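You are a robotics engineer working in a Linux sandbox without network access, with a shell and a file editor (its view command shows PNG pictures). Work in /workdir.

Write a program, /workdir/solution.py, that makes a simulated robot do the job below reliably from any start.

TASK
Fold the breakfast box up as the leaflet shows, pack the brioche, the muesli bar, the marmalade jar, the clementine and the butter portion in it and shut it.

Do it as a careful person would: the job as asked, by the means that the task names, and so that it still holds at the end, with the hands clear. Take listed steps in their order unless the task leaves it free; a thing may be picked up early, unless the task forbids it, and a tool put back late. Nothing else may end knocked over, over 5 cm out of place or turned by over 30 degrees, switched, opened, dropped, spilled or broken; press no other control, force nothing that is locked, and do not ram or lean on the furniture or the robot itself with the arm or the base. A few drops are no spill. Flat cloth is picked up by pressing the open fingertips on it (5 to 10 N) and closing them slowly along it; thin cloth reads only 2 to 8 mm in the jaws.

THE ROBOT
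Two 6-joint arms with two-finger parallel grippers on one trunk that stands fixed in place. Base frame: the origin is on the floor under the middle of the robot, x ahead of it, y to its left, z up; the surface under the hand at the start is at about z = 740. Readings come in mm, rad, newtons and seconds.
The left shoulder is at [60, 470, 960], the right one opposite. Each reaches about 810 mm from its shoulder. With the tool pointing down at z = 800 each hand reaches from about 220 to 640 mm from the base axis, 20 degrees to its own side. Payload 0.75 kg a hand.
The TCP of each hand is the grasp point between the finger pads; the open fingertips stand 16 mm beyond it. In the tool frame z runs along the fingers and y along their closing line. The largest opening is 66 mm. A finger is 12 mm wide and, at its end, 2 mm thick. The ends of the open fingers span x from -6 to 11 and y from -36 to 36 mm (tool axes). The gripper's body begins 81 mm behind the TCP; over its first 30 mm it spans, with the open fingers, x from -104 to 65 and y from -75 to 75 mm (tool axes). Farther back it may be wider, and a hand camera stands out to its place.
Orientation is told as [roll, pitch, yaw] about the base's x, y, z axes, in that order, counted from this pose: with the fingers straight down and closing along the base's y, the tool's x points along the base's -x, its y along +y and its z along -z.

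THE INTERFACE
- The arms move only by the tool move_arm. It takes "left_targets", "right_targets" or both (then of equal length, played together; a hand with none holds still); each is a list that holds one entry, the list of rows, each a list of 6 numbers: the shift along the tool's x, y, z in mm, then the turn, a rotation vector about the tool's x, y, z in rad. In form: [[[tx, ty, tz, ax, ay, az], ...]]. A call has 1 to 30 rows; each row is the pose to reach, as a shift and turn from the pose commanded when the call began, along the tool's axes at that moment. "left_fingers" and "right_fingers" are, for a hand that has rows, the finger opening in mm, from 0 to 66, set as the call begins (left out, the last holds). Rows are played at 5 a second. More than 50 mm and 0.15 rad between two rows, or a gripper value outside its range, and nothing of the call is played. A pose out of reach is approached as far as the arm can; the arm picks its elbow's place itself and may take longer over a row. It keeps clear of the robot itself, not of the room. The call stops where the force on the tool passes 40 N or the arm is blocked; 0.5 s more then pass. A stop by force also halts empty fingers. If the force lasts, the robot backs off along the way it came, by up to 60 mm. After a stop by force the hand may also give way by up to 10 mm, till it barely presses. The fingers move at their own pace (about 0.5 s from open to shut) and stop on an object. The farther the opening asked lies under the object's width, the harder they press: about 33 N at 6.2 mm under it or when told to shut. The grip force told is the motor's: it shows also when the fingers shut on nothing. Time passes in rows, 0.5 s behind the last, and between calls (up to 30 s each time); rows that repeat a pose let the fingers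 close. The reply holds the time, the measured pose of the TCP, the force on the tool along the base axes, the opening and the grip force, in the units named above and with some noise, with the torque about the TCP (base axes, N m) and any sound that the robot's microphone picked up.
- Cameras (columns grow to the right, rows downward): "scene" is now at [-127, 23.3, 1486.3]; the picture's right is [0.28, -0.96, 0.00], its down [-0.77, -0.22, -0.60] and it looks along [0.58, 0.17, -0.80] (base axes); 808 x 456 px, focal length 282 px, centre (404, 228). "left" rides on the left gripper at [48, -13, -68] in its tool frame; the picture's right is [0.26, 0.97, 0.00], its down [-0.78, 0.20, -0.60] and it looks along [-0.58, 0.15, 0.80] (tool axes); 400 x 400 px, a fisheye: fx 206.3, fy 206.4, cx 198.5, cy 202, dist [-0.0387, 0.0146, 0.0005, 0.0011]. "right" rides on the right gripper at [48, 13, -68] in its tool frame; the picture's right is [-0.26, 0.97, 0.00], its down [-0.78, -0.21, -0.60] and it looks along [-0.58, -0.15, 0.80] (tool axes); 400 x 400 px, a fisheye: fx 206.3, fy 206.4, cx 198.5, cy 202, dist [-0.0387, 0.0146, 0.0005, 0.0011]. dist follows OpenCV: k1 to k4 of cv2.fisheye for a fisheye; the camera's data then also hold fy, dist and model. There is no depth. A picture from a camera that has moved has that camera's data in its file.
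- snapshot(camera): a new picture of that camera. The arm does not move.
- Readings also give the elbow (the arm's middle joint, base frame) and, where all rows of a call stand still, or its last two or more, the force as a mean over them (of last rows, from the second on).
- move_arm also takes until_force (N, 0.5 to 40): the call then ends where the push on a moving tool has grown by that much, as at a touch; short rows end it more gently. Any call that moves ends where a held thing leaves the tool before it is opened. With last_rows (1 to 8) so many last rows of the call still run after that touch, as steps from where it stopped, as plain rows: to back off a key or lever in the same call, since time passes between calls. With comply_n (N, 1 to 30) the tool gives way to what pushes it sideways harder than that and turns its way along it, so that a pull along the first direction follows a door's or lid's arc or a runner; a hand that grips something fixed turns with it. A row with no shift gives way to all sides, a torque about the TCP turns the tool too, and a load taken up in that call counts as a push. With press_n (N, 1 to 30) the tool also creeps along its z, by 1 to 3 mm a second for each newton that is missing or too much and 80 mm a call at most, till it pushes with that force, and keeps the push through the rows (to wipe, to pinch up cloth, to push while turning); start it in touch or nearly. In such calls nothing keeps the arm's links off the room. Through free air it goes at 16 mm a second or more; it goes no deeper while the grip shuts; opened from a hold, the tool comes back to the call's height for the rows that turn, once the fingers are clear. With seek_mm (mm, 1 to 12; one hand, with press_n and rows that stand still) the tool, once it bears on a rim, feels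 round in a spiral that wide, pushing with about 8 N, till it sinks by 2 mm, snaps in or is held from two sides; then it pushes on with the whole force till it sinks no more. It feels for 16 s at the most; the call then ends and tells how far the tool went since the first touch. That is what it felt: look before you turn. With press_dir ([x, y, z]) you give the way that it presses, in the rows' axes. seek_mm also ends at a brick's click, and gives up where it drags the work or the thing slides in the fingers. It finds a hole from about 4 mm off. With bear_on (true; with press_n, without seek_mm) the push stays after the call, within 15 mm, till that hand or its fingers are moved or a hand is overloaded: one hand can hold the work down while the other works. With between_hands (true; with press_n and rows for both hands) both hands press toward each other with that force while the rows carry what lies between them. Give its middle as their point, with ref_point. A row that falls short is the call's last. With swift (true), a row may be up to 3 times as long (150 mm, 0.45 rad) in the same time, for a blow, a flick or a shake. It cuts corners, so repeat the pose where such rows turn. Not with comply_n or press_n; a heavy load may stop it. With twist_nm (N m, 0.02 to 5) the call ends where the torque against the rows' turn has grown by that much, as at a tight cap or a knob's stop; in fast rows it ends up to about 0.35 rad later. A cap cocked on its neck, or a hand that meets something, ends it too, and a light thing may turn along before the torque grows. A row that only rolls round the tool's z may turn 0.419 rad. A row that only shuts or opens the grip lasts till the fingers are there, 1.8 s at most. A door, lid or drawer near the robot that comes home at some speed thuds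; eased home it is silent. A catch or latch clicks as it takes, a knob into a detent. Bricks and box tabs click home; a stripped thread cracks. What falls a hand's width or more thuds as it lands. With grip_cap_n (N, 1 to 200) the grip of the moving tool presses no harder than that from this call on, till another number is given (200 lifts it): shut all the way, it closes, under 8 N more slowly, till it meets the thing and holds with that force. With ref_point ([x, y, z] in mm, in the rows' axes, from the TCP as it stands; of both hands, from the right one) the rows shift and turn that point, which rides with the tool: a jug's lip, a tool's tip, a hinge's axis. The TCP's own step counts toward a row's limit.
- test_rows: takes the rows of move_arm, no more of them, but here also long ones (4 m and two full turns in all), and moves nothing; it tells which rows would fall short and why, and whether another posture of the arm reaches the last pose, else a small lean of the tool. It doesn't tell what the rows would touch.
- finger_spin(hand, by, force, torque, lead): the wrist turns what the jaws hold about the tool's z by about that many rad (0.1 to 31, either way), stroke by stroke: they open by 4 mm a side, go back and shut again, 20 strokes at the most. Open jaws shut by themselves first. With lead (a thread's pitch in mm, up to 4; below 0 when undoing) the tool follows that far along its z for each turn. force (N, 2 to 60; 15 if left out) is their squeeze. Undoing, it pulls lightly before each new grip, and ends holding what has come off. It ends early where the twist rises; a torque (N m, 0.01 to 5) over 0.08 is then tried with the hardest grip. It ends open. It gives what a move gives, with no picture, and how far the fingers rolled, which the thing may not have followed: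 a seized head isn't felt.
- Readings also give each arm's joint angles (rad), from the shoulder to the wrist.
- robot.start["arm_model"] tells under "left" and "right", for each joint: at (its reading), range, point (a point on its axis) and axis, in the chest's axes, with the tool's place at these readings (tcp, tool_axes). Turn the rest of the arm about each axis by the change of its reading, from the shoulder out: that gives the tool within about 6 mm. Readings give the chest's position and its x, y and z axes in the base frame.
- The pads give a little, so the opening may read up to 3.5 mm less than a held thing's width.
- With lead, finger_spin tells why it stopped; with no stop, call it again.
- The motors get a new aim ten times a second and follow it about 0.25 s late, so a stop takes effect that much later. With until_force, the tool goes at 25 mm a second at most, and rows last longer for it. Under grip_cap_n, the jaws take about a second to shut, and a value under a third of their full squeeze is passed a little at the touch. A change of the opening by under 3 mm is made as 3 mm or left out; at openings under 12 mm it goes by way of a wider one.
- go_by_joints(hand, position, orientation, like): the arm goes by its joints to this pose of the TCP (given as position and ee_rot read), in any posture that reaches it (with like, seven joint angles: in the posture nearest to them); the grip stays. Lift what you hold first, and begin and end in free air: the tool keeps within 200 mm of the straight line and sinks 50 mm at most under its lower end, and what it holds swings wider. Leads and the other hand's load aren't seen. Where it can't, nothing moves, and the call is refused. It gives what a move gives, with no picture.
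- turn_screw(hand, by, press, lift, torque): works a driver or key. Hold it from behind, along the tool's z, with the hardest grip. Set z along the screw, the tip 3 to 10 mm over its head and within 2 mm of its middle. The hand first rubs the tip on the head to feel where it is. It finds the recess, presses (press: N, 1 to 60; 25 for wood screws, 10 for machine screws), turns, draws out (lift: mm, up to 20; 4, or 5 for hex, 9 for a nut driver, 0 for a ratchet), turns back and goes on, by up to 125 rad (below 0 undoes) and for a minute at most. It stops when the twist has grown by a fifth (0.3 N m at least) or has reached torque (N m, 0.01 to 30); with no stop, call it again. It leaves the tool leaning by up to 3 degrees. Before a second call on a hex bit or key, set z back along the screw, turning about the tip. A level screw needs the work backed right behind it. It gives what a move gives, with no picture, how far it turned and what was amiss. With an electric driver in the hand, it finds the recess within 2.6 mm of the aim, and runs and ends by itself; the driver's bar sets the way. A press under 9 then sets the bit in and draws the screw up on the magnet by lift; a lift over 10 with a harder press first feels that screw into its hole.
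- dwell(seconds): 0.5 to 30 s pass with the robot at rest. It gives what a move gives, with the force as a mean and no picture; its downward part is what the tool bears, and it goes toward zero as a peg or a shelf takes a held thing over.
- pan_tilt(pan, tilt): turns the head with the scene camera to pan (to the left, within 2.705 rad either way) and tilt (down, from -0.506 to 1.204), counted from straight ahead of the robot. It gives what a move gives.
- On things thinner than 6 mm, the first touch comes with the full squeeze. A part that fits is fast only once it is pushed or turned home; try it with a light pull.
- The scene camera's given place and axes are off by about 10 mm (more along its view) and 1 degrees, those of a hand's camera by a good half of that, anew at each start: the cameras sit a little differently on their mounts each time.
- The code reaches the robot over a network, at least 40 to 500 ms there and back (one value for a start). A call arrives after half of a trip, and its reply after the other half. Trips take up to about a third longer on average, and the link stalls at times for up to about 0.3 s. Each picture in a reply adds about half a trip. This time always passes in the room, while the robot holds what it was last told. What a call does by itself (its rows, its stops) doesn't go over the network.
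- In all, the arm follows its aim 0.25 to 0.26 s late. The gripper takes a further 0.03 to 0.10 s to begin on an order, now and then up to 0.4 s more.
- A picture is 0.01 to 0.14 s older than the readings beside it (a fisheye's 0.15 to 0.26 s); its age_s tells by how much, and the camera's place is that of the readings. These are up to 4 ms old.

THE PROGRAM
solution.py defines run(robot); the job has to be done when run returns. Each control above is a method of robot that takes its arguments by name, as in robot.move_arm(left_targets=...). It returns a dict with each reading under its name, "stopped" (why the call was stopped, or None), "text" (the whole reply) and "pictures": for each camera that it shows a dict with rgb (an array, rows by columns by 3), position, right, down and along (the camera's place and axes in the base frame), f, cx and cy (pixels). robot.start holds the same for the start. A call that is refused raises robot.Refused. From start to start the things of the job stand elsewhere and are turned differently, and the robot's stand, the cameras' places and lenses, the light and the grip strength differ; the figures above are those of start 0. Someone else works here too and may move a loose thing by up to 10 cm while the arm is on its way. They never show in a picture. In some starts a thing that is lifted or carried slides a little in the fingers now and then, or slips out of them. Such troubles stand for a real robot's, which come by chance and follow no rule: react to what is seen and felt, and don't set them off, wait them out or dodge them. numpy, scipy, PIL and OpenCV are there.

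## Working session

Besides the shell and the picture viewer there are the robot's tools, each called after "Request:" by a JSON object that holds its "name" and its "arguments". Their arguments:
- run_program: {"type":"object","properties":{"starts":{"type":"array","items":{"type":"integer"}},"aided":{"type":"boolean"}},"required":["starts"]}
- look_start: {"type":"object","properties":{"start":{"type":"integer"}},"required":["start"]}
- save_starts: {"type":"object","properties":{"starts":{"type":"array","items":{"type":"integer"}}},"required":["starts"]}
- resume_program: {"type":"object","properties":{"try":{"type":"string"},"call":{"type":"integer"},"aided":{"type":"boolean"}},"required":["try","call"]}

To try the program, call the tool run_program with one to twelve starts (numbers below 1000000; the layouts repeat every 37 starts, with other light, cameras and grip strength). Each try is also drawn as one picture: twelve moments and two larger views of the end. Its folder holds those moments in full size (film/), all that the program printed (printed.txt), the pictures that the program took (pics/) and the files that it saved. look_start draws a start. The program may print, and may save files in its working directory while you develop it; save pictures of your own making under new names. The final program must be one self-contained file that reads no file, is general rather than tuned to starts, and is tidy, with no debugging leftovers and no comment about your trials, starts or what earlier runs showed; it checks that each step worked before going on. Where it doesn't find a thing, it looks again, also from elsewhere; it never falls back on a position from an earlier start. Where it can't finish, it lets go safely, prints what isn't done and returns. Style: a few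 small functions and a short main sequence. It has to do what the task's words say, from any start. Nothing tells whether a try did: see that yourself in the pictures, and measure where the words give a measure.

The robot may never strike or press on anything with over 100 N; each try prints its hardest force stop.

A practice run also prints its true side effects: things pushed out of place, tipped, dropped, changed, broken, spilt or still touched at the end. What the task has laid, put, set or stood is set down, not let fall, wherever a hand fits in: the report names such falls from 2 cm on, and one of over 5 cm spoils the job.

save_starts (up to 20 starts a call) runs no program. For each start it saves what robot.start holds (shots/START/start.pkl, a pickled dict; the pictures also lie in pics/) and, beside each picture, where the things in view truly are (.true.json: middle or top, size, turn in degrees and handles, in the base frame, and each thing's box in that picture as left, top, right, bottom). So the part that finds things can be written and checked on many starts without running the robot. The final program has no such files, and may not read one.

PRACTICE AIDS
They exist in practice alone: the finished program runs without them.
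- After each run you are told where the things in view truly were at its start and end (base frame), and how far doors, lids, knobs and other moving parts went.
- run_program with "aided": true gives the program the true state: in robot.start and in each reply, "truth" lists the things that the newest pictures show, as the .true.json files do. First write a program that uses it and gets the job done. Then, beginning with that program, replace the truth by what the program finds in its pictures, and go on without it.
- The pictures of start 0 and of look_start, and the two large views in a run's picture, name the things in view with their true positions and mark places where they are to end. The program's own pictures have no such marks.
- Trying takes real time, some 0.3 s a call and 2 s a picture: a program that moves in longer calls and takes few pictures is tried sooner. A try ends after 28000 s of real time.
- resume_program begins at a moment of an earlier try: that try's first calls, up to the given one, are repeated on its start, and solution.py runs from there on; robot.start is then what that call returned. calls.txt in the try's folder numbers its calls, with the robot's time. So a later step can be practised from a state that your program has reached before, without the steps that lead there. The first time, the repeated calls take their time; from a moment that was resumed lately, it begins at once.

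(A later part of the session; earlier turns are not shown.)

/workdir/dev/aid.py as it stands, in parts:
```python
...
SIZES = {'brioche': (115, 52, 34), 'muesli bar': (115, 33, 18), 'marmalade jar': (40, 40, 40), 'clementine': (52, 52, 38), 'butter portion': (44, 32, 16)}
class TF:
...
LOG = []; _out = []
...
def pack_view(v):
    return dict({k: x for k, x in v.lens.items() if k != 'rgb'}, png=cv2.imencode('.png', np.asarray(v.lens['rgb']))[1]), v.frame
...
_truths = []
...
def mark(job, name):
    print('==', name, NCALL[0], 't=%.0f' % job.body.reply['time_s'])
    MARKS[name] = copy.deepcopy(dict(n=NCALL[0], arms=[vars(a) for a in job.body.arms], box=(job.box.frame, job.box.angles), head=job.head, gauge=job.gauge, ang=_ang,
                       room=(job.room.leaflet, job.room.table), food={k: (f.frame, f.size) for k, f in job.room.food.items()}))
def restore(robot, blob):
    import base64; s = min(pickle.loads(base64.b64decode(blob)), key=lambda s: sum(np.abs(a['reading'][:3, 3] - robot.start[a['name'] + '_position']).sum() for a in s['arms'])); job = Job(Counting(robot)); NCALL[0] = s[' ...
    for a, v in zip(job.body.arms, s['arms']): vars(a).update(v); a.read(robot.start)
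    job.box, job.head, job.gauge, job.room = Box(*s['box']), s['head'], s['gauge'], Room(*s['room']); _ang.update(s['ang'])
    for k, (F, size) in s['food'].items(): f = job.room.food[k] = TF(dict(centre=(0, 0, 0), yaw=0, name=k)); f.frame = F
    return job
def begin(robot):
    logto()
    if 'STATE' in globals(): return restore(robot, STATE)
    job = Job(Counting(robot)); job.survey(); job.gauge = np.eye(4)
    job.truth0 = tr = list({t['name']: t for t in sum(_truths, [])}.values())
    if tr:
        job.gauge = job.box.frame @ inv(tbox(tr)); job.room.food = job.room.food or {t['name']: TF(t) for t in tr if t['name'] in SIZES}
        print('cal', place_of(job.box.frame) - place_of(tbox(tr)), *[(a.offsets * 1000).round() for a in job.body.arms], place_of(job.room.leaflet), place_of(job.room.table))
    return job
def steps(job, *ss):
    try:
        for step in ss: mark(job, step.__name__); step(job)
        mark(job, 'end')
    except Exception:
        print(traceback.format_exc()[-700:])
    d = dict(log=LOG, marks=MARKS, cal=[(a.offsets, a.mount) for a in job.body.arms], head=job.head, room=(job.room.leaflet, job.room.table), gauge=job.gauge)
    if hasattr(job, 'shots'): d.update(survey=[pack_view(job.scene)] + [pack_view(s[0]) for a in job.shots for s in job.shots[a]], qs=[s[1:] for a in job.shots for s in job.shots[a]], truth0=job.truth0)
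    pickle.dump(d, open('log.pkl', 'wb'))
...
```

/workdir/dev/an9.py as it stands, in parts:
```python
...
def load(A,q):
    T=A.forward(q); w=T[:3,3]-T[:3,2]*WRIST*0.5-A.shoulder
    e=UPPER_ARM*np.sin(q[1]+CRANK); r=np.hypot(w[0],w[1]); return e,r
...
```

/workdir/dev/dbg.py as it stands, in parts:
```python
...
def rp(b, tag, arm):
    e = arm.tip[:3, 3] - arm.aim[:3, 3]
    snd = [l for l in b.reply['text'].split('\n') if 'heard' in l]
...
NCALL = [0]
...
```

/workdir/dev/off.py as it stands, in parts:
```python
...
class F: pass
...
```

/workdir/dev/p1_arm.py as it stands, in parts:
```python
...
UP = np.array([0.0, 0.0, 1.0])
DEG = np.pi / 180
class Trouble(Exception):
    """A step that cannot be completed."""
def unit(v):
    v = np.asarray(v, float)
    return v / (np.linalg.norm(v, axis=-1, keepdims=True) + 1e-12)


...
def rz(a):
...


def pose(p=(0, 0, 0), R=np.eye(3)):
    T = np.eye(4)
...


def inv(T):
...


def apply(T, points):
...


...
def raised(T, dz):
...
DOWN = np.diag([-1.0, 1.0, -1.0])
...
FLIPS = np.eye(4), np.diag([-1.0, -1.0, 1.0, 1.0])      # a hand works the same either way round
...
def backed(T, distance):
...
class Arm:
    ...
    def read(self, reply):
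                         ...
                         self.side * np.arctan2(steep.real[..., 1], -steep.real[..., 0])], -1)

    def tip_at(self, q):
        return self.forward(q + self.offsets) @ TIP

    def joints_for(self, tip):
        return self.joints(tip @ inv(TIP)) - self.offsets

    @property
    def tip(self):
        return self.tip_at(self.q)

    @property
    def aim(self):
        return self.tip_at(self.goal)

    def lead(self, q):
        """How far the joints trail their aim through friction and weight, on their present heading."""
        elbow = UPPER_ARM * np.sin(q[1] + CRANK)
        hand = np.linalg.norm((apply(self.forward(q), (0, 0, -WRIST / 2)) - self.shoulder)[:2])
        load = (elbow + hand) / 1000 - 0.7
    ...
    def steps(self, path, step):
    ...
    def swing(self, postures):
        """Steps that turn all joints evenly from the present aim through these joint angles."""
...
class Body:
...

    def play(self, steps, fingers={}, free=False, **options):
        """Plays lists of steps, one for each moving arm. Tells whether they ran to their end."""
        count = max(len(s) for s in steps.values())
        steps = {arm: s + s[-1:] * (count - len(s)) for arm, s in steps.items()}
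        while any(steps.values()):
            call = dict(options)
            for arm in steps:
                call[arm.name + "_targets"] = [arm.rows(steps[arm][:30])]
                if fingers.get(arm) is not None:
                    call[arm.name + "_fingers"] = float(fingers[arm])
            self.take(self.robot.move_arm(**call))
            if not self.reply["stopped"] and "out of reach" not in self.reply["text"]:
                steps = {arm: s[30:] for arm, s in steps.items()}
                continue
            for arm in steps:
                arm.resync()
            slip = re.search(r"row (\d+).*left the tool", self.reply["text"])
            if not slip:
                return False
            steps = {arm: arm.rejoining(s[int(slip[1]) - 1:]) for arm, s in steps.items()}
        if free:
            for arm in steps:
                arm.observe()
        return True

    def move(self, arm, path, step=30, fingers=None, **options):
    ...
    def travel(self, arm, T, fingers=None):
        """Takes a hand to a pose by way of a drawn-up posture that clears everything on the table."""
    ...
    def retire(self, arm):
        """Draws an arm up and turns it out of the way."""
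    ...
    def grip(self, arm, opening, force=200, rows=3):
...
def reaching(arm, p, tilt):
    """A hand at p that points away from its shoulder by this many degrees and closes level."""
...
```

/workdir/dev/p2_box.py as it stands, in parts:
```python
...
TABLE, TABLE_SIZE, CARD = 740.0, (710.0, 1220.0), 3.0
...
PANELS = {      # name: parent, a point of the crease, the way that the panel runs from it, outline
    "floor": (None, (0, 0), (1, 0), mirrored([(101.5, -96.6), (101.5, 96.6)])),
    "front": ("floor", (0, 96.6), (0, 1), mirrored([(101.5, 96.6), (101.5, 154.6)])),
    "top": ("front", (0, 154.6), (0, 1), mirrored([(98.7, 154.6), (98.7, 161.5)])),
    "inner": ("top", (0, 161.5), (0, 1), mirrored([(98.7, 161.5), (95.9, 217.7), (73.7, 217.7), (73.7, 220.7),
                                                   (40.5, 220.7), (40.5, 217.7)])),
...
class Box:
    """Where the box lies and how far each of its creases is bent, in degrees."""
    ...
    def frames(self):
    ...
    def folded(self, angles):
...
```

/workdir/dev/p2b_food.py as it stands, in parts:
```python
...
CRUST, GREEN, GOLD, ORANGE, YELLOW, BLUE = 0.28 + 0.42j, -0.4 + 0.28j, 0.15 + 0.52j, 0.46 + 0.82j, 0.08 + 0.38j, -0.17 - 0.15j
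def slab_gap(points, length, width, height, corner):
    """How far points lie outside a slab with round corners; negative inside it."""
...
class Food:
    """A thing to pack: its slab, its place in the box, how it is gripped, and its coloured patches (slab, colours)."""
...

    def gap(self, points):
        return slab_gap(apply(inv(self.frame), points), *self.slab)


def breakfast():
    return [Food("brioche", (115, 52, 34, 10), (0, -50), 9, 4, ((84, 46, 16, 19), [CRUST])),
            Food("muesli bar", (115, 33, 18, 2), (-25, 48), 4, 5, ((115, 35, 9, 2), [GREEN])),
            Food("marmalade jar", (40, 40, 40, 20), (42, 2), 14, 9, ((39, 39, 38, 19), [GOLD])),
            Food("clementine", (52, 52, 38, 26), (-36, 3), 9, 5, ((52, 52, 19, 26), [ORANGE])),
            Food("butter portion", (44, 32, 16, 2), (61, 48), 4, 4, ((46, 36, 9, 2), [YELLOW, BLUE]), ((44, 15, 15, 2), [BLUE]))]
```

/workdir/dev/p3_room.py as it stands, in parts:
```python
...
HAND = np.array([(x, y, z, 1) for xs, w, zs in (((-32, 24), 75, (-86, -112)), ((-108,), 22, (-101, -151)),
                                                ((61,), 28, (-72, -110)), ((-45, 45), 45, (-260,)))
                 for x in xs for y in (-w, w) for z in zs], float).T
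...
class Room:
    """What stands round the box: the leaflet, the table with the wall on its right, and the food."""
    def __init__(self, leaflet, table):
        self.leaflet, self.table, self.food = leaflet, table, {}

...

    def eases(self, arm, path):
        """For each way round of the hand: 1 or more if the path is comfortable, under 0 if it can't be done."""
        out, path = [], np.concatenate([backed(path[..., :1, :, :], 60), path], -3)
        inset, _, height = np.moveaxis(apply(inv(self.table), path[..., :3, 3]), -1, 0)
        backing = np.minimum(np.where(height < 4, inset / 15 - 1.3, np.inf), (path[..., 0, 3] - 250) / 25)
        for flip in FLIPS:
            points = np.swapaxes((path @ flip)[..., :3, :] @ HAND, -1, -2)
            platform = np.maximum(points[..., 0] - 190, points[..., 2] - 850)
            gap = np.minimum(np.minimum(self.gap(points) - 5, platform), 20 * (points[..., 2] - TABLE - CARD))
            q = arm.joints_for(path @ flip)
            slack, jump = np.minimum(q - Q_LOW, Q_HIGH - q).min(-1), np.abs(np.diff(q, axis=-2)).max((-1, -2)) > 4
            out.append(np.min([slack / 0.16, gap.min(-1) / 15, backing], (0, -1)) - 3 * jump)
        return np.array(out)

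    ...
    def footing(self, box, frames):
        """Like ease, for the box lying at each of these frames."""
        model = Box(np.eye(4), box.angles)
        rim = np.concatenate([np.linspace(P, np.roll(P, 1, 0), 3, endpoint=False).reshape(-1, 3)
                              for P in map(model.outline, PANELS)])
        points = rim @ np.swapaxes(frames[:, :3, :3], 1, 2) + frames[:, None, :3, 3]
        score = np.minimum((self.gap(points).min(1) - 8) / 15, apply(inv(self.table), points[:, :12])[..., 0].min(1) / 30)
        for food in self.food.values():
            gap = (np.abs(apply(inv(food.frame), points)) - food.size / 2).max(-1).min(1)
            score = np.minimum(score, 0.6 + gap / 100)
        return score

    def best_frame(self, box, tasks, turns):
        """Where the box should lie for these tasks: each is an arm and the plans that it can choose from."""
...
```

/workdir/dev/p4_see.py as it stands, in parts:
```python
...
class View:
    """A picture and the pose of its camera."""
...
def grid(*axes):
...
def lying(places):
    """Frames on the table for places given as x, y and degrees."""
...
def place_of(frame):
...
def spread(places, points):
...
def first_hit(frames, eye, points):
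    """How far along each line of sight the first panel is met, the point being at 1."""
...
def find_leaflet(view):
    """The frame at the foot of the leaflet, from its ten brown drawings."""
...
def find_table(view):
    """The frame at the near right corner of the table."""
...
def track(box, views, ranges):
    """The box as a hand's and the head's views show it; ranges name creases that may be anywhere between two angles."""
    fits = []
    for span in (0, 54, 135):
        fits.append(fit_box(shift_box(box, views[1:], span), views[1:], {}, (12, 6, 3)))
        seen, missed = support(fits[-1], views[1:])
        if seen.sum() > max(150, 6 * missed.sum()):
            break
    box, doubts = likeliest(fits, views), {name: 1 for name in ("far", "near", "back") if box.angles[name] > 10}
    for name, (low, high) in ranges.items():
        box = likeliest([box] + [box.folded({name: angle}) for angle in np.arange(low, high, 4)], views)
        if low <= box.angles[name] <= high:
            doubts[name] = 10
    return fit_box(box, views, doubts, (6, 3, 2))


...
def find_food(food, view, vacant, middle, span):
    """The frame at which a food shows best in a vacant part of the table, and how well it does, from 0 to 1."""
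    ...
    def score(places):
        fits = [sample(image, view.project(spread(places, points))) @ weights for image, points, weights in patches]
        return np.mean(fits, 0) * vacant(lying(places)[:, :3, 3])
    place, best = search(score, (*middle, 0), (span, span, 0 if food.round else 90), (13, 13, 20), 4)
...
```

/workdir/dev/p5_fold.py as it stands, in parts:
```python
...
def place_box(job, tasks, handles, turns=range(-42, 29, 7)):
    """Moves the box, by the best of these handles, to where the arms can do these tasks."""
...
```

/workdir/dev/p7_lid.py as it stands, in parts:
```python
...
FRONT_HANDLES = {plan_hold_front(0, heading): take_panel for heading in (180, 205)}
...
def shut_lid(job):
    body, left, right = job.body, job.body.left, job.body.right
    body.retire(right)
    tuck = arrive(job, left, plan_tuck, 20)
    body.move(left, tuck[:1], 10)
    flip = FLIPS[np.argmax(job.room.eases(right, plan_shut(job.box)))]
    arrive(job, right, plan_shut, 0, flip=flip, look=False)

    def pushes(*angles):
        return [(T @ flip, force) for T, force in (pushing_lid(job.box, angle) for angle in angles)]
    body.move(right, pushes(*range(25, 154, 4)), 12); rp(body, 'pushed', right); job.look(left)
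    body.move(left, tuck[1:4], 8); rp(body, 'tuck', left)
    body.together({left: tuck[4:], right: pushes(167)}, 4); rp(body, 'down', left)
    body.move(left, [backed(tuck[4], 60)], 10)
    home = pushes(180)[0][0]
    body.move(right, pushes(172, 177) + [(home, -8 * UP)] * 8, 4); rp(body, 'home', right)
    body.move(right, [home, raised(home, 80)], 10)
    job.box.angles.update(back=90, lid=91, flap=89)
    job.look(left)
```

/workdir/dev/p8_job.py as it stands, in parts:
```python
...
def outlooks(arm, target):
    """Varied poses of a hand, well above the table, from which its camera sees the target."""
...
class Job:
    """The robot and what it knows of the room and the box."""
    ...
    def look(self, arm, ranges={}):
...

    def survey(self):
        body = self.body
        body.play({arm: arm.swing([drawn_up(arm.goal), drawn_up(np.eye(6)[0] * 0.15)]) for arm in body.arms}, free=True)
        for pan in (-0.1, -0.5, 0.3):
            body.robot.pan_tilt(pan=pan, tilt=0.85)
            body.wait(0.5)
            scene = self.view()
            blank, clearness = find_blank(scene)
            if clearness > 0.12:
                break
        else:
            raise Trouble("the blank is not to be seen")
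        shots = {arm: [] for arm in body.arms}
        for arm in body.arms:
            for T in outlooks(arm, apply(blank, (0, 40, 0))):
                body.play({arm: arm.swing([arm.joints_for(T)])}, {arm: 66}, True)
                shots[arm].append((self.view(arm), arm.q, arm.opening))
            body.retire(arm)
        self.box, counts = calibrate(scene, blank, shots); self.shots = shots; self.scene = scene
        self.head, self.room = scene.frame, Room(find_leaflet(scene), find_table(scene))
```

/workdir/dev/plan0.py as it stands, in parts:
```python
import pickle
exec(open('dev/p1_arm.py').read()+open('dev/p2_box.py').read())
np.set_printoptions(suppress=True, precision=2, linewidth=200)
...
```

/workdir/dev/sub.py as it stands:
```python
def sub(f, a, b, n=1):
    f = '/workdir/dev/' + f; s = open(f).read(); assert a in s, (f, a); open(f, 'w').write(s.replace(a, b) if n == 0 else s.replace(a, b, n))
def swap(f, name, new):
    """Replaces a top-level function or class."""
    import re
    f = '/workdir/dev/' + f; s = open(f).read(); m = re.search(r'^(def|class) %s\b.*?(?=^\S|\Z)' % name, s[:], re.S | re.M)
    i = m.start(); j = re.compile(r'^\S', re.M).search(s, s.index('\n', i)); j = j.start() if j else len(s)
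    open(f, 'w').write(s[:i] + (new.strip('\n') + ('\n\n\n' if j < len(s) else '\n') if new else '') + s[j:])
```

```bash
cd /workdir && python - <<'EOF'
exec(open('dev/sub.py').read())
swap('p2b_food.py', 'breakfast', '''
def breakfast():
    return [Food("muesli bar", (115, 33, 18, 2), (-25, 48), 4, 5, ((115, 35, 9, 2), [GREEN])),
            Food("butter portion", (44, 32, 16, 2), (61, 48), 4, 4, ((46, 36, 9, 2), [YELLOW, BLUE]), ((44, 15, 15, 2), [BLUE])),
            Food("clementine", (52, 52, 38, 26), (-36, 3), 9, 5, ((52, 52, 19, 26), [ORANGE])),
            Food("marmalade jar", (40, 40, 40, 20), (42, 2), 14, 9, ((39, 39, 38, 19), [GOLD])),
            Food("brioche", (115, 52, 34, 10), (0, -52), 9, 4, ((84, 46, 16, 19), [CRUST]))]
''')
sub('p4_see.py', "np.mean(fits, 0) * vacant", "np.maximum(fits, 0).prod(0) ** (1 / len(fits)) * vacant")
sub('p3_room.py', "leaflet, table, {}", "leaflet, table, breakfast()")
sub('p3_room.py', '''        for food in self.food.values():
            gap = (np.abs(apply(inv(food.frame), points)) - food.size / 2).max(-1).min(1)
            score = np.minimum(score, 0.6 + gap / 100)
        return score
''', '''        return np.minimum(score, 0.6 + nearest(self.loose, points).min(1) / 100)
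''')
sub('p3_room.py', '''    def gap(self, points):''', '''    @property
    def loose(self):
        return [food for food in self.food if not food.packed]

    def gap(self, points):''')
sub('p2b_food.py', '''def breakfast''', '''def nearest(foods, points):
    """How far points lie from the nearest of these foods that has been seen."""
    return np.min([np.full(points.shape[:-1], 500)] + [food.gap(points) for food in foods if food.frame is not None], 0)


def breakfast''')
sub('p8_job.py', '''    def survey(self):''', '''    def seek(self, food, view, others, middle=(480, 80), span=400):
        """Looks for a food on the table, where the box and these others aren't. Tells whether it is seen."""
        def vacant(points):
            x, y, _ = apply(inv(self.room.table), points).T
            around = (points + grid((-15, 15), (-15, 15), [food.slab[2] / 2])[:, None]).reshape(-1, 3)
            in_sight = np.isinf(first_hit(self.box.frames(), view.frame[:3, 3], around)).reshape(4, -1).sum(0) > 2
            return in_sight & (x > 0) & (x < TABLE_SIZE[0]) & (y < TABLE_SIZE[1]) & (self.room.gap(points) > 0) & (nearest(others, points) > 8)
        frame, clearness = find_food(food, view, vacant, middle, span); dbg_food(self, food, view, frame, clearness)
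        if clearness > 0.28:
            food.frame = frame
        return clearness > 0.28

    def locate_food(self, views):
        """Finds the food that isn't packed yet in as many of these views as it takes."""
        found = []
        for view in views:
            for food in self.room.loose:
                if food not in found and self.seek(food, view, found):
                    found.append(food)
            if len(found) == len(self.room.loose):
                break
        return found

    def overviews(self):
        """Views of the table: by the head, and then by the hands from ever new places."""
        yield self.view()
        for arm, target in ((self.body.left, (350, 100, TABLE)), (self.body.right, (500, -100, TABLE))):
            for T in outlooks(arm, target):
                self.body.travel(arm, raised(T, 40), 66)
                view = self.view(arm)
                self.body.retire(arm)
                yield view

    def survey(self):''')
sub('p8_job.py', "Room(find_leaflet(scene), find_table(scene))\n", "Room(find_leaflet(scene), find_table(scene))\n        self.locate_food([scene] + [shot[0] for shot in shots[body.left]])\n")
s = open('dev/aid.py').read()
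s = s.replace("food={k: (f.frame, f.size) for k, f in job.room.food.items()}", "food={f.name: (f.frame, f.packed) for f in job.room.food}")
s = s.replace("    for k, (F, size) in s['food'].items(): f = job.room.food[k] = TF(dict(centre=(0, 0, 0), yaw=0, name=k)); f.frame = F\n",
 "    for f in job.room.food:\n        F, p = s['food'].get(f.name, (None, False)); f.frame, f.packed = (F, p) if isinstance(p, bool) else (lying(place_of(F)), False)\n")
s = s.replace("; job.room.food = job.room.food or {t['name']: TF(t) for t in tr if t['name'] in SIZES}", "")
s += '''FLOG = []
def dbg_food(job, food, view, frame, c):
    t = [t for t in _truths[-1] + (sum(_truths, []) if NCALL[0] < 40 else []) if t['name'] == food.name]; e = None
    if t:
        e = place_of(frame) - place_of(getattr(job, 'gauge', np.eye(4)) @ pose(t[0]['centre'], rz(t[0]['yaw'] * DEG))); e[2] = 0 if food.round else (e[2] + 90) % 180 - 90
    if not FLOG or FLOG[-1]['id'] != (id(view), NCALL[0]): FLOG.append(dict(id=(id(view), NCALL[0]), n=NCALL[0], view=pack_view(view), truth=_truths[-1], box=(job.box.frame, dict(job.box.angles)), name=food.name))
    if not view.distant or c < 0.35 or (t and np.abs(e).max() > 10): print('  food', NCALL[0], food.name[:4], 'S' if view.distant else 'H', '%.2f' % c, place_of(frame).round() if e is None else e)
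def fp(job, tag, arm, food):
    t = [t for t in job.body.reply.get('truth') or [] if t['name'] == food.name]; o = ''
    if t: c = apply(job.gauge, t[0]['centre']); o = 'hand%s box%s yaw%.0f tilt%s' % (apply(inv(arm.tip), c).round(), apply(inv(job.box.frame), c).round(), (t[0]['yaw'] - place_of(job.box.frame)[2] + 90) % 180 - 90, t[0]['tilt'])
    rp(job.body, '%s %s g%.1f' % (tag, o, job.body.reply[arm.name + '_finger_force']), arm)
'''
s = s.replace("d = dict(log=LOG,", "d = dict(log=LOG, flog=FLOG,")
open('dev/aid.py', 'w').write(s)
EOF
cat > dev/p7b_pack.py <<'EOF'


# ---------------------------------------------------------------- packing

FINGER = ((0, 2, -6, 6), (-12, 7, -10, 8), (-24, 12, -15, 10), (-39, 19, -21, 12), (-55, 24, -26, 14))   # z, thickness, x from, to


def grasps(food):
    """Hands that grip a food, in its frame, the widths that they grip and how awkward they are."""
    yaws = range(0, 180, 15) if food.round else (0, 90) if food.slab[0] < 50 else (0,)
    ways = grid(yaws, range(-42, 43, 6), [0] if food.round else (-14, -7, 0, 7, 14))
    widths = np.where(ways[:, 0] == 90, *food.slab[:2])
    heights = np.maximum(food.grip_height, 3 + (widths / 2 + 6) * np.abs(ways[:, 2]) * DEG)
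    hands = [pose(UP * (z + 8), Rotation.from_euler("ZYX", way * DEG).as_matrix() @ DOWN) for way, z in zip(ways, heights)]
    return backed(np.array(hands), -8), widths, np.abs(ways[:, 1]) / 150 + np.abs(ways[:, 2]) / 40


def tray_gap(box, points):
    return slab_gap(apply(inv(box.frame), points), 206, 196, np.inf, 2)


def handling(job, arm, food, frames, hands, widths, awkwardness):
    """How well an arm can hold a food at each of these frames, for each way round of the hand and each grasp."""
    poses, others = frames[:, None] @ hands, [other for other in job.room.food if other is not food]
    fingers = np.array([[(x, s * (width / 2 + 4 + y), z, 1) for z, thickness, *xs in FINGER for x in xs
                         for y in (0, thickness) for s in (-1, 1)] + list(HAND.T) for width in widths])
    scores = []
    for flip, ease in zip(FLIPS, job.room.eases(arm, np.stack([raised(poses, 40), poses], -3))):
        points = fingers @ np.swapaxes((poses @ flip)[..., :3, :], -1, -2)
        gap = tray_gap(job.box, points)
        gap = np.maximum(np.where(tray_gap(job.box, poses[..., None, :3, 3]) < 0, -gap - 3, gap), points[..., 2] - TABLE - 62)
        gap = np.minimum(gap, nearest(others, points)).min(-1)
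        scores.append(np.minimum(np.minimum(ease * 1.5, 1 - awkwardness), 0.6 + 0.4 * np.tanh(gap / 8) - awkwardness / 2))
    return np.array(scores)


def best_transfer(job, food, arms, targets):
    """The best way to take a food to one of these frames: score, arm, grasp, width and frame."""
    hands, widths, _ = ways = grasps(food)
    scores = np.array([handling(job, arm, food, np.array([food.frame, *targets]), *ways) for arm in arms])
    scores = np.minimum(scores[:, :, :1], scores[:, :, 1:]) + 0.1 * (scores[:, :, :1] + scores[:, :, 1:]) - 9 * (scores[:, :, 1:] < 0.45)
    arm, flip, target, grasp = best = np.unravel_index(scores.argmax(), scores.shape)
    return scores[best], arms[arm], hands[grasp] @ FLIPS[flip], widths[grasp], targets[target]


def slots(job, food):
    return [job.box.frame @ pose((*food.slot, CARD), rz(a * DEG)) for a in range(0, 360, 30 if food.round else 180)]


def stopovers(job, food):
    """Free places on the table from which the right hand can take a food on to the box."""
    places = grid(range(280, 451, 20), range(-120, 121, 20), range(0, 360, 30))
    outline = spread(places, grid(*(np.linspace(-side / 2, side / 2, 4) for side in food.slab[:2]), [5]))
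    gap = np.minimum(tray_gap(job.box, outline), nearest([other for other in job.room.food if other is not food], outline))
    gap = np.minimum(gap, apply(inv(job.room.table), outline)[..., 0]).min(1)
    upright = np.array([pose(UP * food.grip_height, DOWN)]), [food.slab[1]], 0
    left, right = (handling(job, arm, food, lying(places), *upright).max((0, 2)) for arm in job.body.arms)
    return list(lying(places)[np.argsort(np.min([left + 0.3, right, gap / 15], 0) + gap / 1000)[-24:]])


def plan_transfer(job, food, arms):
    """Like best_transfer: to the box if that can be done, else to a stopover."""
    direct = best_transfer(job, food, arms, slots(job, food))
    return (direct[0] + 2, *direct[1:]) if direct[0] > 0.25 else best_transfer(job, food, arms, stopovers(job, food))


def rake(job, food):
    """Draws a food that no hand can grip toward the nearer shoulder, with the open fingers as a fork."""
    body, middle = job.body, food.frame[:3, 3]
    arm = min(body.arms, key=lambda arm: np.linalg.norm(middle - arm.shoulder))
    way = unit((middle - arm.shoulder) * (1, 1, 0))
    beyond = np.abs(way @ food.frame[:3, :2]) @ food.slab[:2] / 2 + food.slab[2] + 10
    start, end = (reaching(arm, middle + way * d + 7 * UP, 42) for d in (beyond, -40))
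    flip = FLIPS[np.argmax(job.room.eases(arm, np.array([start, end])))]
    body.travel(arm, raised(start, 60) @ flip, food.slab[0] / 2)
    body.move(arm, [T @ flip for T in (start, end, pose(way * 10) @ end, raised(end, 70))], 8)
    body.retire(arm)


def carry(job, arm, food, start, end):
    """Carries a gripped food, no higher than it has to go. Tells whether it is still in the fingers."""
    line, others = np.linspace(start[:3, 3], end[:3, 3], 16), [other for other in job.room.food if other is not food]
    reach = food.slab[0] / 2 + 30
    height = 75 if tray_gap(job.box, line).min() < reach else 50 if nearest(others, line).min() < reach else 15
    turns = [arm.tip_at(q)[:3, :3] for q in np.linspace(*(arm.joints_for(raised(T, height)) for T in (start, end)), 16)]
    way = [pose(p + UP * height, R) for p, R in zip(line, turns)]
    held = arm.opening - 12
    return job.body.move(arm, way + [raised(end, 12)], 12, holding=True) and job.body.move(arm, [end], 4, holding=True) and arm.opening > held


def transfer(job, food, arm):
    """Takes a food to the box or to a stopover, unless it turns out to lie elsewhere."""
    body, others = job.body, [other for other in job.room.loose if other is not food]
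    for _ in range(3):
        _, _, hand, width, _ = plan_transfer(job, food, [arm])
        body.travel(arm, raised(food.frame @ hand, 80), 66)
        expected = food.frame[:3, 3]
        if not job.seek(food, job.view(arm), others, expected[:2], 120):
            return
        if np.linalg.norm(food.frame[:3, 3] - expected) < 25:
            break
    score, _, hand, width, target = plan_transfer(job, food, [arm]); print(food.name, arm.name, '%.2f' % score, place_of(target).round(), 'tilt %.0f' % (np.arccos(-hand[2, 2]) / DEG))
    if score < 0.1:
        return
    start, end = food.frame @ hand, target @ hand
    body.play({arm: arm.swing([arm.joints_for(raised(start, 70))])}, {arm: min(66, width + 18)}, True)
    body.move(arm, [raised(start, 12), start], 6); fp(job, 'down', arm, food)
    body.grip(arm, 0, food.squeeze, 10); fp(job, 'grip', arm, food)
    if arm.opening > width - 18 and carry(job, arm, food, start, end):
        food.frame, food.packed = target, score > 2
    fp(job, 'set', arm, food)
    body.move(arm, [arm.aim] * 3 + [raised(arm.aim, 80)], 8, min(66, arm.opening + 10), grip_cap_n=200); fp(job, 'left', arm, food)


def plan_corners(box):
    return np.array([box.frame @ pose((x, y, 10), rz(45 * DEG) @ DOWN) for x, y in ((60, -50), (60, 50), (-40, 50), (-60, 190))])


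def pack(job):
    body = job.body
    place_box(job, [(body.right, plan_corners)], FRONT_HANDLES)
    body.retire(body.right)
    for _ in range(24):
        job.box = track(job.box, [job.view()], {})
        plans = {food: plan_transfer(job, food, body.arms) for food in job.locate_food(job.overviews())}
        if not plans:
            break
        food = max(plans, key=lambda food: plans[food][0] - tray_gap(job.box, food.frame[:3, 3]) / 1000)
        score, arm, *_ = plans[food]
        if score < 0.1:
            rake(job, food)
        else:
            transfer(job, food, arm)
            body.retire(arm)
        if not job.room.loose:
            return
    raise Trouble("not packed: " + ", ".join(food.name for food in job.room.loose))
EOF
python - <<'EOF'
exec(open('/workdir/dev/sub.py').read())
sub('p4_see.py', 'views[1:]', 'views[-1:]', 0)
sub('p1_arm.py', "free=False, **options):", "free=False, holding=False, **options):")
sub('p1_arm.py', "if not slip:", "if holding or not slip:")
EOF
sed -i 's#dev/p7_lid.py#dev/p7_lid.py dev/p7b_pack.py#' mk && ./mk && cat > dev/t_pack.py <<'EOF'
ALL = pickle.load(open('dev/all.pkl', 'rb'))
import os
if not os.path.exists('dev/rooms.pkl'):
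    pickle.dump([(find_leaflet(v), find_table(v)) for v in (View(pickle.load(open(f'shots/{n}/start.pkl', 'rb'))['pictures']['scene']) for n in range(37))], open('dev/rooms.pkl', 'wb'))
RM = pickle.load(open('dev/rooms.pkl', 'rb')); Room.best_frame = _best
for n in eval(os.environ.get('N', 'range(37)')):
    rb = F(); rb.start = s; job = Job(rb); job.room = Room(*RM[n]); T = ALL[n]; t0 = time.time()
    job.box = Box(lying((425, -150, -5)), dict.fromkeys(PANELS, 90)).folded({'back': 30, 'lid': 0})
    for f in job.room.food: f.frame = lying((*T[f.name]['centre'][:2], T[f.name]['yaw']))
    job.box.frame = job.room.best_frame(job.box, [(job.body.right, plan_corners)], range(-42, 29, 7)); o = []
    for i in range(12):
        if not job.room.loose: break
        plans = {food: plan_transfer(job, food, job.body.arms) for food in job.room.loose}
        food = max(plans, key=lambda food: plans[food][0] - tray_gap(job.box, food.frame[:3, 3]) / 1000); sc, arm, hand, w, tg = plans[food]
        o.append('%s%s%.1f/%d' % (food.name[:2], arm.name[0].upper(), sc, np.arccos(-hand[2, 2]) / DEG))
        if sc < .1: arm = min(job.body.arms, key=lambda a: np.linalg.norm(food.frame[:3, 3] - a.shoulder)); food.frame = pose(-70 * unit((food.frame[:3, 3] - arm.shoulder) * (1, 1, 0))) @ food.frame; o[-1] += '!RAKE'
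        else: food.frame, food.packed = tg, sc > 2
    print(n, place_of(job.box.frame).round().astype(int), *o, '%.0fs' % (time.time() - t0), flush=True)
EOF
OMP_NUM_THREADS=1 timeout 560 python dev/off.py dev/t_pack.py
```

```text
0 [ 425 -180    0] brR2.6/18 muL1.2/0 muR3.0/7 maL1.2/0 maR3.1/0 clL1.1/11 clR3.1/0 buL0.6/7 buR2.6/12 17s
1 [ 425 -180    0] brR2.7/15 buL1.2/0 buR3.0/7 clL1.2/6 clR3.1/0 maL1.2/0 maR3.1/0 muL1.2/0 muL1.2/0 muL1.2/0 muL1.2/0 muL1.2/0 17s
2 [ 395 -160    0] clR3.1/17 buR2.7/15 maL1.2/6 maR3.1/0 brL1.2/0 brL1.2/0 brL1.2/0 brL1.2/0 brL1.2/0 brL1.2/0 brL1.2/0 brL1.2/0 13s
3 [ 395 -220   -7] clR3.2/0 muR1.2/6 muL1.2/0 muL1.2/0 muL1.2/0 muL1.2/0 muL1.2/0 muL1.2/0 muL1.2/0 muL1.2/0 muL1.2/0 muL1.2/0 27s
4 [ 425 -180    0] buL1.2/6 buR3.0/7 brL1.2/0 brR2.7/14 maL1.2/0 maR3.1/0 muL1.2/0 muR3.0/7 clL1.0/29 clR3.1/0 17s
5 [ 395 -180    0] clR3.1/17 maR3.0/29 buR2.6/18 brL1.2/0 brL1.2/0 brL1.2/0 brL1.2/0 brL1.2/0 brL1.2/0 brL1.2/0 brL1.2/0 brL1.2/0 9s
6 [ 395 -160    0] clR3.2/0 buR2.9/9 maL1.2/0 maR3.1/0 brL1.2/0 brL1.2/0 brL1.2/0 brL1.2/0 brL1.2/0 brL1.2/0 brL1.2/0 brL1.2/0 11s
7 [ 425 -180    0] clR3.2/0 buL1.2/0 buR3.0/7 muL1.2/0 muL1.2/0 muL1.2/0 muL1.2/0 muL1.2/0 muL1.2/0 muL1.2/0 muL1.2/0 muL1.2/0 22s
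8 [ 425 -180    0] clR3.1/17 buR2.7/14 brR2.6/18 muL1.2/0 muL1.2/0 muL1.2/0 muL1.2/0 muL1.2/0 muL1.2/0 muL1.2/0 muL1.2/0 muL1.2/0 17s
9 [ 395 -160    0] clR3.2/0 maR3.1/12 buL1.2/0 buR2.7/14 muL1.2/0 muL1.2/0 muL1.2/0 muL1.2/0 muL1.2/0 muL1.2/0 muL1.2/0 muL1.2/0 12s
10 [ 395 -180   -7] maR3.0/29 muR2.7/36 brL1.2/0 brR2.7/14 clL1.2/0 clR3.1/0 buL-0.2/9!RAKE buL-2.3/0!RAKE buL-4.4/0!RAKE buL-6.5/0!RAKE buL-8.6/0!RAKE buL-10.7/0!RAKE 15s
11 [ 335 -160   -7] muL1.2/0 muR3.0/7 maL1.2/0 maR3.2/0 brL1.2/0 brR2.7/14 clL0.9/36 clR3.1/0 buL-1.1/0!RAKE buL-2.8/0!RAKE buL-4.5/0!RAKE buL-6.3/0!RAKE 21s
12 [ 425 -180    0] clL1.2/0 clR3.2/0 buL1.2/0 buR3.0/7 maL1.1/17 maR3.1/0 muL1.2/0 muL1.2/0 muL1.2/0 muL1.2/0 muL1.2/0 muL1.2/0 18s
13 [ 425 -180    0] brR2.6/22 muL1.2/0 muR3.0/7 maL1.2/6 maR3.1/0 clL1.1/17 clR3.1/0 buL-0.0/13!RAKE buL-1.7/9!RAKE buL-3.4/0!RAKE buL-5.2/0!RAKE buL-6.9/0!RAKE 19s
14 [ 380 -160    7] clR3.1/12 buR3.0/7 muL1.2/0 muL1.2/0 muL1.2/0 muL1.2/0 muL1.2/0 muL1.2/0 muL1.2/0 muL1.2/0 muL1.2/0 muL1.2/0 21s
15 [ 395 -160    0] brR2.6/18 clL2.6/36 maL1.2/6 maR3.1/0 buL1.2/0 buR2.7/14 muL1.2/0 muL1.2/0 muL1.2/0 muL1.2/0 muL1.2/0 muL1.2/0 12s
16 [ 365 -160    0] clL2.8/36 brL1.2/0 brR2.6/22 buL1.1/6 buR3.0/7 maL1.2/0 maR3.1/0 muL0.9/42 muL1.2/0 muL1.2/0 muL1.2/0 muL1.2/0 15s
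17 [ 425 -180    0] muR2.9/13 brL1.2/0 brR2.7/14 buL1.1/11 buR3.0/7 maL1.2/0 maR3.1/0 clL1.2/0 clR3.1/0 18s
18 [ 425 -180    0] muR2.9/13 clR2.7/36 brR2.6/22 maL1.2/0 maR3.1/0 buL1.2/0 buR2.6/12 9s
19 [ 425 -180    0] buL1.2/0 buR3.0/7 maL1.2/6 maR3.1/0 brL1.2/0 brR2.7/14 muL1.0/23 muR3.0/7 clL1.2/6 clR3.1/0 18s
20 [ 425 -180    0] clR3.0/23 maR2.9/36 brL1.2/0 brL1.2/0 brL1.2/0 brL1.2/0 brL1.2/0 brL1.2/0 brL1.2/0 brL1.2/0 brL1.2/0 brL1.2/0 17s
21 [ 350 -200    0] maL0.9/42 maR3.2/0 muL0.9/42 muR3.0/7 buL-5.7/42!RAKE buL-1.2/42!RAKE buL0.9/36 buL1.2/0 buL1.2/0 buL1.2/0 buL1.2/0 buL1.2/0 25s
22 [ 425 -200   -7] muR2.9/9 maR2.8/42 brL1.2/0 brR2.7/14 clL1.2/0 clR3.1/0 buL-1.9/6!RAKE buL-3.4/0!RAKE buL-5.0/0!RAKE buL-6.5/0!RAKE buL-8.1/0!RAKE buL-9.7/0!RAKE 14s
23 [ 425 -180    0] muL1.2/0 muR3.0/7 clL1.2/6 clR3.1/0 maL1.2/0 maR3.2/0 brL1.0/29 brL1.2/0 brL1.2/0 brL1.2/0 brL1.2/0 brL1.2/0 20s
24 [ 500 -240    0] muL1.2/0 muR2.9/9 maL1.2/6 maR3.2/6 clL1.0/23 clR3.1/6 brL1.1/12 brR1.2/0 brR1.2/0 brR1.2/0 brR1.2/0 brR1.2/0 20s
25 [ 335 -340  -21] muR2.7/36 brL1.2/0 brR2.7/14 buL1.2/6 buR3.0/7 maL1.1/17 maR3.1/0 clL-1.2/42!RAKE clL1.0/24 clR3.1/0 18s
26 [ 395 -160    7] buL1.2/0 buR3.0/7 muL1.2/6 muR3.0/7 brL0.9/36 brR2.7/14 clL-0.5/42!RAKE clL2.6/36 maL-14.9/42!RAKE maL-12.2/42!RAKE maL-7.2/42!RAKE maL0.2/42 22s
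27 [ 350 -180  -14] maR3.1/17 clL2.6/36 buL1.2/0 buR2.7/14 brL1.2/0 brL1.2/0 brL1.2/0 brL1.2/0 brL1.2/0 brL1.2/0 brL1.2/0 brL1.2/0 12s
28 [ 425 -180    0] maR2.9/42 clL1.2/6 clR3.2/0 buL1.2/0 buR2.7/14 muL1.2/0 muL1.2/0 muL1.2/0 muL1.2/0 muL1.2/0 muL1.2/0 muL1.2/0 14s
29 [ 425 -180    0] brR2.7/14 muR2.6/42 maL1.2/0 maR3.1/0 buL1.2/0 buR2.5/6 clL1.1/12 clR3.1/0 13s
30 [ 425 -180    0] buR3.0/7 clR3.0/23 brR2.6/22 muL1.2/0 muL1.2/0 muL1.2/0 muL1.2/0 muL1.2/0 muL1.2/0 muL1.2/0 muL1.2/0 muL1.2/0 17s
31 [ 410 -180    7] clL1.2/0 clR3.2/0 maL0.9/42 maR3.2/0 buL0.6/9 buR2.7/14 brL-3.3/27!RAKE brL1.0/23 brL1.2/0 brL1.2/0 brL1.2/0 brL1.2/0 17s
32 [ 335 -340  -21] buR3.0/7 brR2.7/14 muL1.2/0 muR3.0/7 maL0.9/36 maR3.1/0 clL-2.4/42!RAKE clL1.0/29 clR3.1/0 14s
```

```bash
cd /workdir && python - <<'EOF'
exec(open('dev/sub.py').read())
swap('p2b_food.py', 'breakfast', '''
def breakfast():
    return [Food("muesli bar", (115, 33, 18, 2), (-6, 1, 0), 4, 5, ((115, 35, 9, 2), [GREEN])),
            Food("butter portion", (44, 32, 16, 2), (64, -38, 90), 4, 4, ((46, 36, 9, 2), [YELLOW, BLUE]), ((44, 15, 15, 2), [BLUE])),
            Food("clementine", (52, 52, 38, 26), (-43, 50, 0), 9, 5, ((52, 52, 19, 26), [ORANGE])),
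            Food("marmalade jar", (40, 40, 40, 20), (42, 48, 0), 14, 9, ((39, 39, 38, 19), [GOLD])),
            Food("brioche", (115, 52, 34, 10), (-18, -59, 0), 9, 4, ((84, 46, 16, 19), [CRUST]))]
''')
sub('p7b_pack.py', "return slab_gap(apply(inv(box.frame), points), 206, 196, np.inf, 2)", '''"""How far points lie outside the space between the walls."""
    return slab_gap(apply(inv(box.frame), points) + (0, 2, 0), 200, 180, np.inf, 2)''')
sub('p7b_pack.py', "-gap - 3, gap)", "-gap, gap - 10)")
sub('p7b_pack.py', "np.minimum(tray_gap(job.box, outline), ", "np.minimum(tray_gap(job.box, outline) - 10, ")
sub('p7b_pack.py', "    return [job.box.frame @ pose((*food.slot, CARD), rz(a * DEG))", "    x, y, angle = food.slot\n    return [job.box.frame @ pose((x, y, CARD), rz((angle + a) * DEG))")
sub('p7b_pack.py', "< 0.45)", "< 0.35)")
sub('p3_room.py', "def eases(self, arm, path):", "def eases(self, arm, path, on_card=True):")
sub('p3_room.py', "(path[..., 0, 3] - 250) / 25)", "(path[..., 0, 3] - 250) / 25) + 3 * (not on_card)")
sub('p7b_pack.py', "poses], -3))", "poses], -3), False)")
sub('t_pack.py', "Room(*RM[n]);", "Room(*RM[n]) if n not in (21, 24, 25, 26, 31, 32) else Room(lying((720, -250, 0)), lying((200, -750, 0)));")
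EOF
./mk; (N='range(0,37,2)' OMP_NUM_THREADS=1 timeout 560 python dev/off.py dev/t_pack.py > /tmp/a1 & N='range(1,37,2)' OMP_NUM_THREADS=1 timeout 560 python dev/off.py dev/t_pack.py > /tmp/a2; wait); cat /tmp/a1 /tmp/a2 | sed -E 's/ ..(L1\.[12]|R3\.[012])\/[0-9]+//g' | cut -c1-150
```

```text
0 [ 425 -180    0] 41s
2 [ 395 -160    0] buR2.9/23 14s
4 [ 425 -180    0] 35s
6 [ 395 -160    0] buR2.8/14 maR2.4/42 12s
8 [ 425 -180    0] buR2.9/17 22s
10 [ 395 -180   -7] muR2.7/30 buR2.6/13 17s
12 [ 425 -180    0] 16s
14 [ 380 -160    7] muR2.6/22 16s
16 [ 365 -160    0] clL2.7/17 28s
18 [ 425 -180    0] clR2.7/36 24s
20 [ 425 -180    0] maR2.9/36 18s
22 [ 425 -200   -7] maR2.9/42 buR2.6/22 18s
24 [ 425 -180    0] clL1.0/24 23s
26 [ 425 -180    0] buR2.4/42 34s
28 [ 425 -180    0] maR2.9/42 13s
30 [ 425 -180    0] muR2.5/32 18s
32 [ 425 -180    0] 37s
34 [ 320 -220   -7] buR2.7/36 muL0.9/9 brL-6.1/43!RAKE brL0.2/43 17s
36 [ 425 -260    0] muR2.8/29 brR1.2/0 27s
1 [ 425 -180    0] 41s
3 [ 395 -220   -7] 27s
5 [ 395 -180    0] buR2.9/13 11s
7 [ 425 -180    0] buR2.6/22 19s
9 [ 395 -160    0] buR2.8/29 brL0.7/42 8s
11 [ 335 -160   -7] buR2.7/13 maL2.5/23 19s
13 [ 425 -180    0] buR2.7/15 33s
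15 [ 395 -160    0] clL2.6/17 buR2.5/32 21s
17 [ 425 -180    0] 35s
19 [ 425 -180    0] 25s
21 [ 425 -180    0] 19s
23 [ 425 -180    0] brL1.0/29 23s
25 [ 425 -180    0] muR2.8/19 27s
27 [ 350 -180  -14] clL2.6/17 13s
29 [ 425 -180    0] buR2.8/23 muR2.5/38 30s
31 [ 425 -180    0] 47s
33 [ 335 -140    0] clL2.9/6 maL2.9/17 20s
35 [ 425 -180    0] buR2.7/18 30s
```

```bash
cd /workdir && python - <<'EOF'
exec(open('dev/sub.py').read())
sub('p7b_pack.py', "direct[0] > 0.25", "direct[0] > 0.5")
sub('p7b_pack.py', '''    held = arm.opening - 12
    return job.body.move(arm, way + [raised(end, 12)], 12, holding=True) and job.body.move(arm, [end], 4, holding=True) and arm.opening > held
''', '''    held, before = arm.opening - 12, job.box.frame
    if not job.body.move(arm, way, 12, free=True, holding=True):
        return False
    if tray_gap(job.box, line[-1]) < 0:
        job.look(arm); fp(job, 'over', arm, food)
        end = job.box.frame @ inv(before) @ end
    return job.body.move(arm, [raised(end, height), raised(end, 6), end], 6, holding=True) and arm.opening > held
''')
sub('p7_lid.py', '''    body.retire(right)
    tuck =''', '''    place_box(job, [(right, plan_shut), (left, plan_tuck)], FRONT_HANDLES)
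    body.retire(right)
    tuck =''')
EOF
cat > dev/e54.py <<'EOF'
def run(robot):
    steps(begin(robot), pack, shut_lid)
EOF
./res 101_start7:end dev/e54.py
```

```text
resume 101_start7 call 373
```

Request:
{"name": "resume_program", "arguments": {"try": "101_start7", "call": 373, "aided": true}}

```text
start 7: the program ran to its end; ended at 1744 s after 320 calls; force stops 0; side effects: none; picture: runs/102_start7/film.png
truly, at the start (base frame, mm): breakfast box middle [435.0, -220.0, 741.0], turned -166.0 degrees; brioche middle [386.0, 236.0, 757.0], turned -118.0 degrees; breakfast box inside top [435.0, -221.0, 743.0], turned -166.0 degrees; muesli bar middle [514.0, 193.0, 749.0], turned 66.0 degrees; marmalade jar middle [598.0, 91.0, 760.0], turned 16.0 degrees; clementine middle [305.0, 34.0, 759.0], turned -4.0 degrees; butter portion middle [303.0, 155.0, 748.0], turned -69.0 degrees; breakfast box front wall middle [404.0, -98.0, 741.0], turned to -0.0 degrees (shut 90.0, open 0.0); breakfast box wall top middle [396.0, -66.0, 741.0], turned to -0.0 degrees (shut 90.0, open 0.0); breakfast box right front ear middle [278.0, -132.0, 741.0], turned to -0.0 degrees (shut 90.0, open 0.0); breakfast box right side middle [308.0, -251.0, 741.0], turned to 0.0 degrees (shut 90.0, open 0.0); breakfast box inner wall middle [388.0, -35.0, 741.0], turned to -0.0 degrees (shut 90.0, open 0.0); breakfast box left front ear middle [531.0, -69.0, 741.0], turned to -0.0 degrees (shut 90.0, open 0.0); breakfast box left side middle [561.0, -188.0, 741.0], turned to 0.0 degrees (shut 90.0, open 0.0); breakfast box back wall middle [465.0, -342.0, 741.0], turned to -0.0 degrees (shut 90.0, open 0.0); breakfast box right back ear middle [338.0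, -370.0, 741.0], turned to 0.0 degrees (shut 90.0, open 0.0)
truly, at the end (base frame, mm): breakfast box middle [392.0, -140.0, 741.0], turned -173.0 degrees; brioche middle [297.0, 58.0, 757.0], turned 93.0 degrees; breakfast box inside top [392.0, -142.0, 743.0], turned -173.0 degrees; muesli bar middle [383.0, -140.0, 752.0], turned -174.0 degrees; marmalade jar middle [598.0, 91.0, 760.0], turned 16.0 degrees; clementine middle [343.0, -97.0, 762.0], turned 2.0 degrees; butter portion middle [462.0, -172.0, 751.0], turned -86.0 degrees; breakfast box lid flap middle [429.0, -441.0, 878.0], turned to 78.7 degrees (shut 90.0, open 0.0); breakfast box right lid wing middle [322.0, -372.0, 834.0], turned to 88.3 degrees (shut 90.0, open 0.0); breakfast box left lid wing middle [516.0, -348.0, 834.0], turned to 88.9 degrees (shut 90.0, open 0.0); breakfast box lid middle [420.0, -367.0, 812.0], turned to -1.3 degrees (shut 90.0, open 0.0); name card middle [387.0, 580.0, 766.0], turned -83.0 degrees; breakfast box back wall middle [407.0, -262.0, 756.0], turned to 28.8 degrees (shut 90.0, open 0.0); name card middle [339.0, 574.0, 766.0], turned -83.0 degrees; breakfast box right back ear middle [332.0, -244.0, 771.0], turned to 86.1 degrees (shut 90.0, open 0.0); breakfast box left back ear middle [476.0, -226.0, 771.0], turned to 86.2 degrees (shut 90.0, open 0.0)
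truly, parts that move: breakfast box front wall turns from 90 (shut) to 0 (open) degrees: -0 at the start, -1.6 to 91.4 on the way, 89.5 at the end; breakfast box wall top turns from 90 (shut) to 0 (open) degrees: -0 at the start, -0.2 to 93.9 on the way, 84.7 at the end; breakfast box right front ear turns from 90 (shut) to 0 (open) degrees: -0 at the start, -0 to 108.1 on the way, 89.6 at the end; breakfast box right side turns from 90 (shut) to 0 (open) degrees: 0 at the start, 0 to 89.7 on the way, 89.7 at the end; breakfast box inner wall turns from 90 (shut) to 0 (open) degrees: -0 at the start, -0.1 to 122 on the way, 94.6 at the end; breakfast box left front ear turns from 90 (shut) to 0 (open) degrees: -0 at the start, -0 to 97 on the way, 89.6 at the end; breakfast box left side turns from 90 (shut) to 0 (open) degrees: 0 at the start, 0 to 89.7 on the way, 89.6 at the end; breakfast box back wall turns from 90 (shut) to 0 (open) degrees: -0 at the start, -0.2 to 88.8 on the way, 28.8 at the end
```

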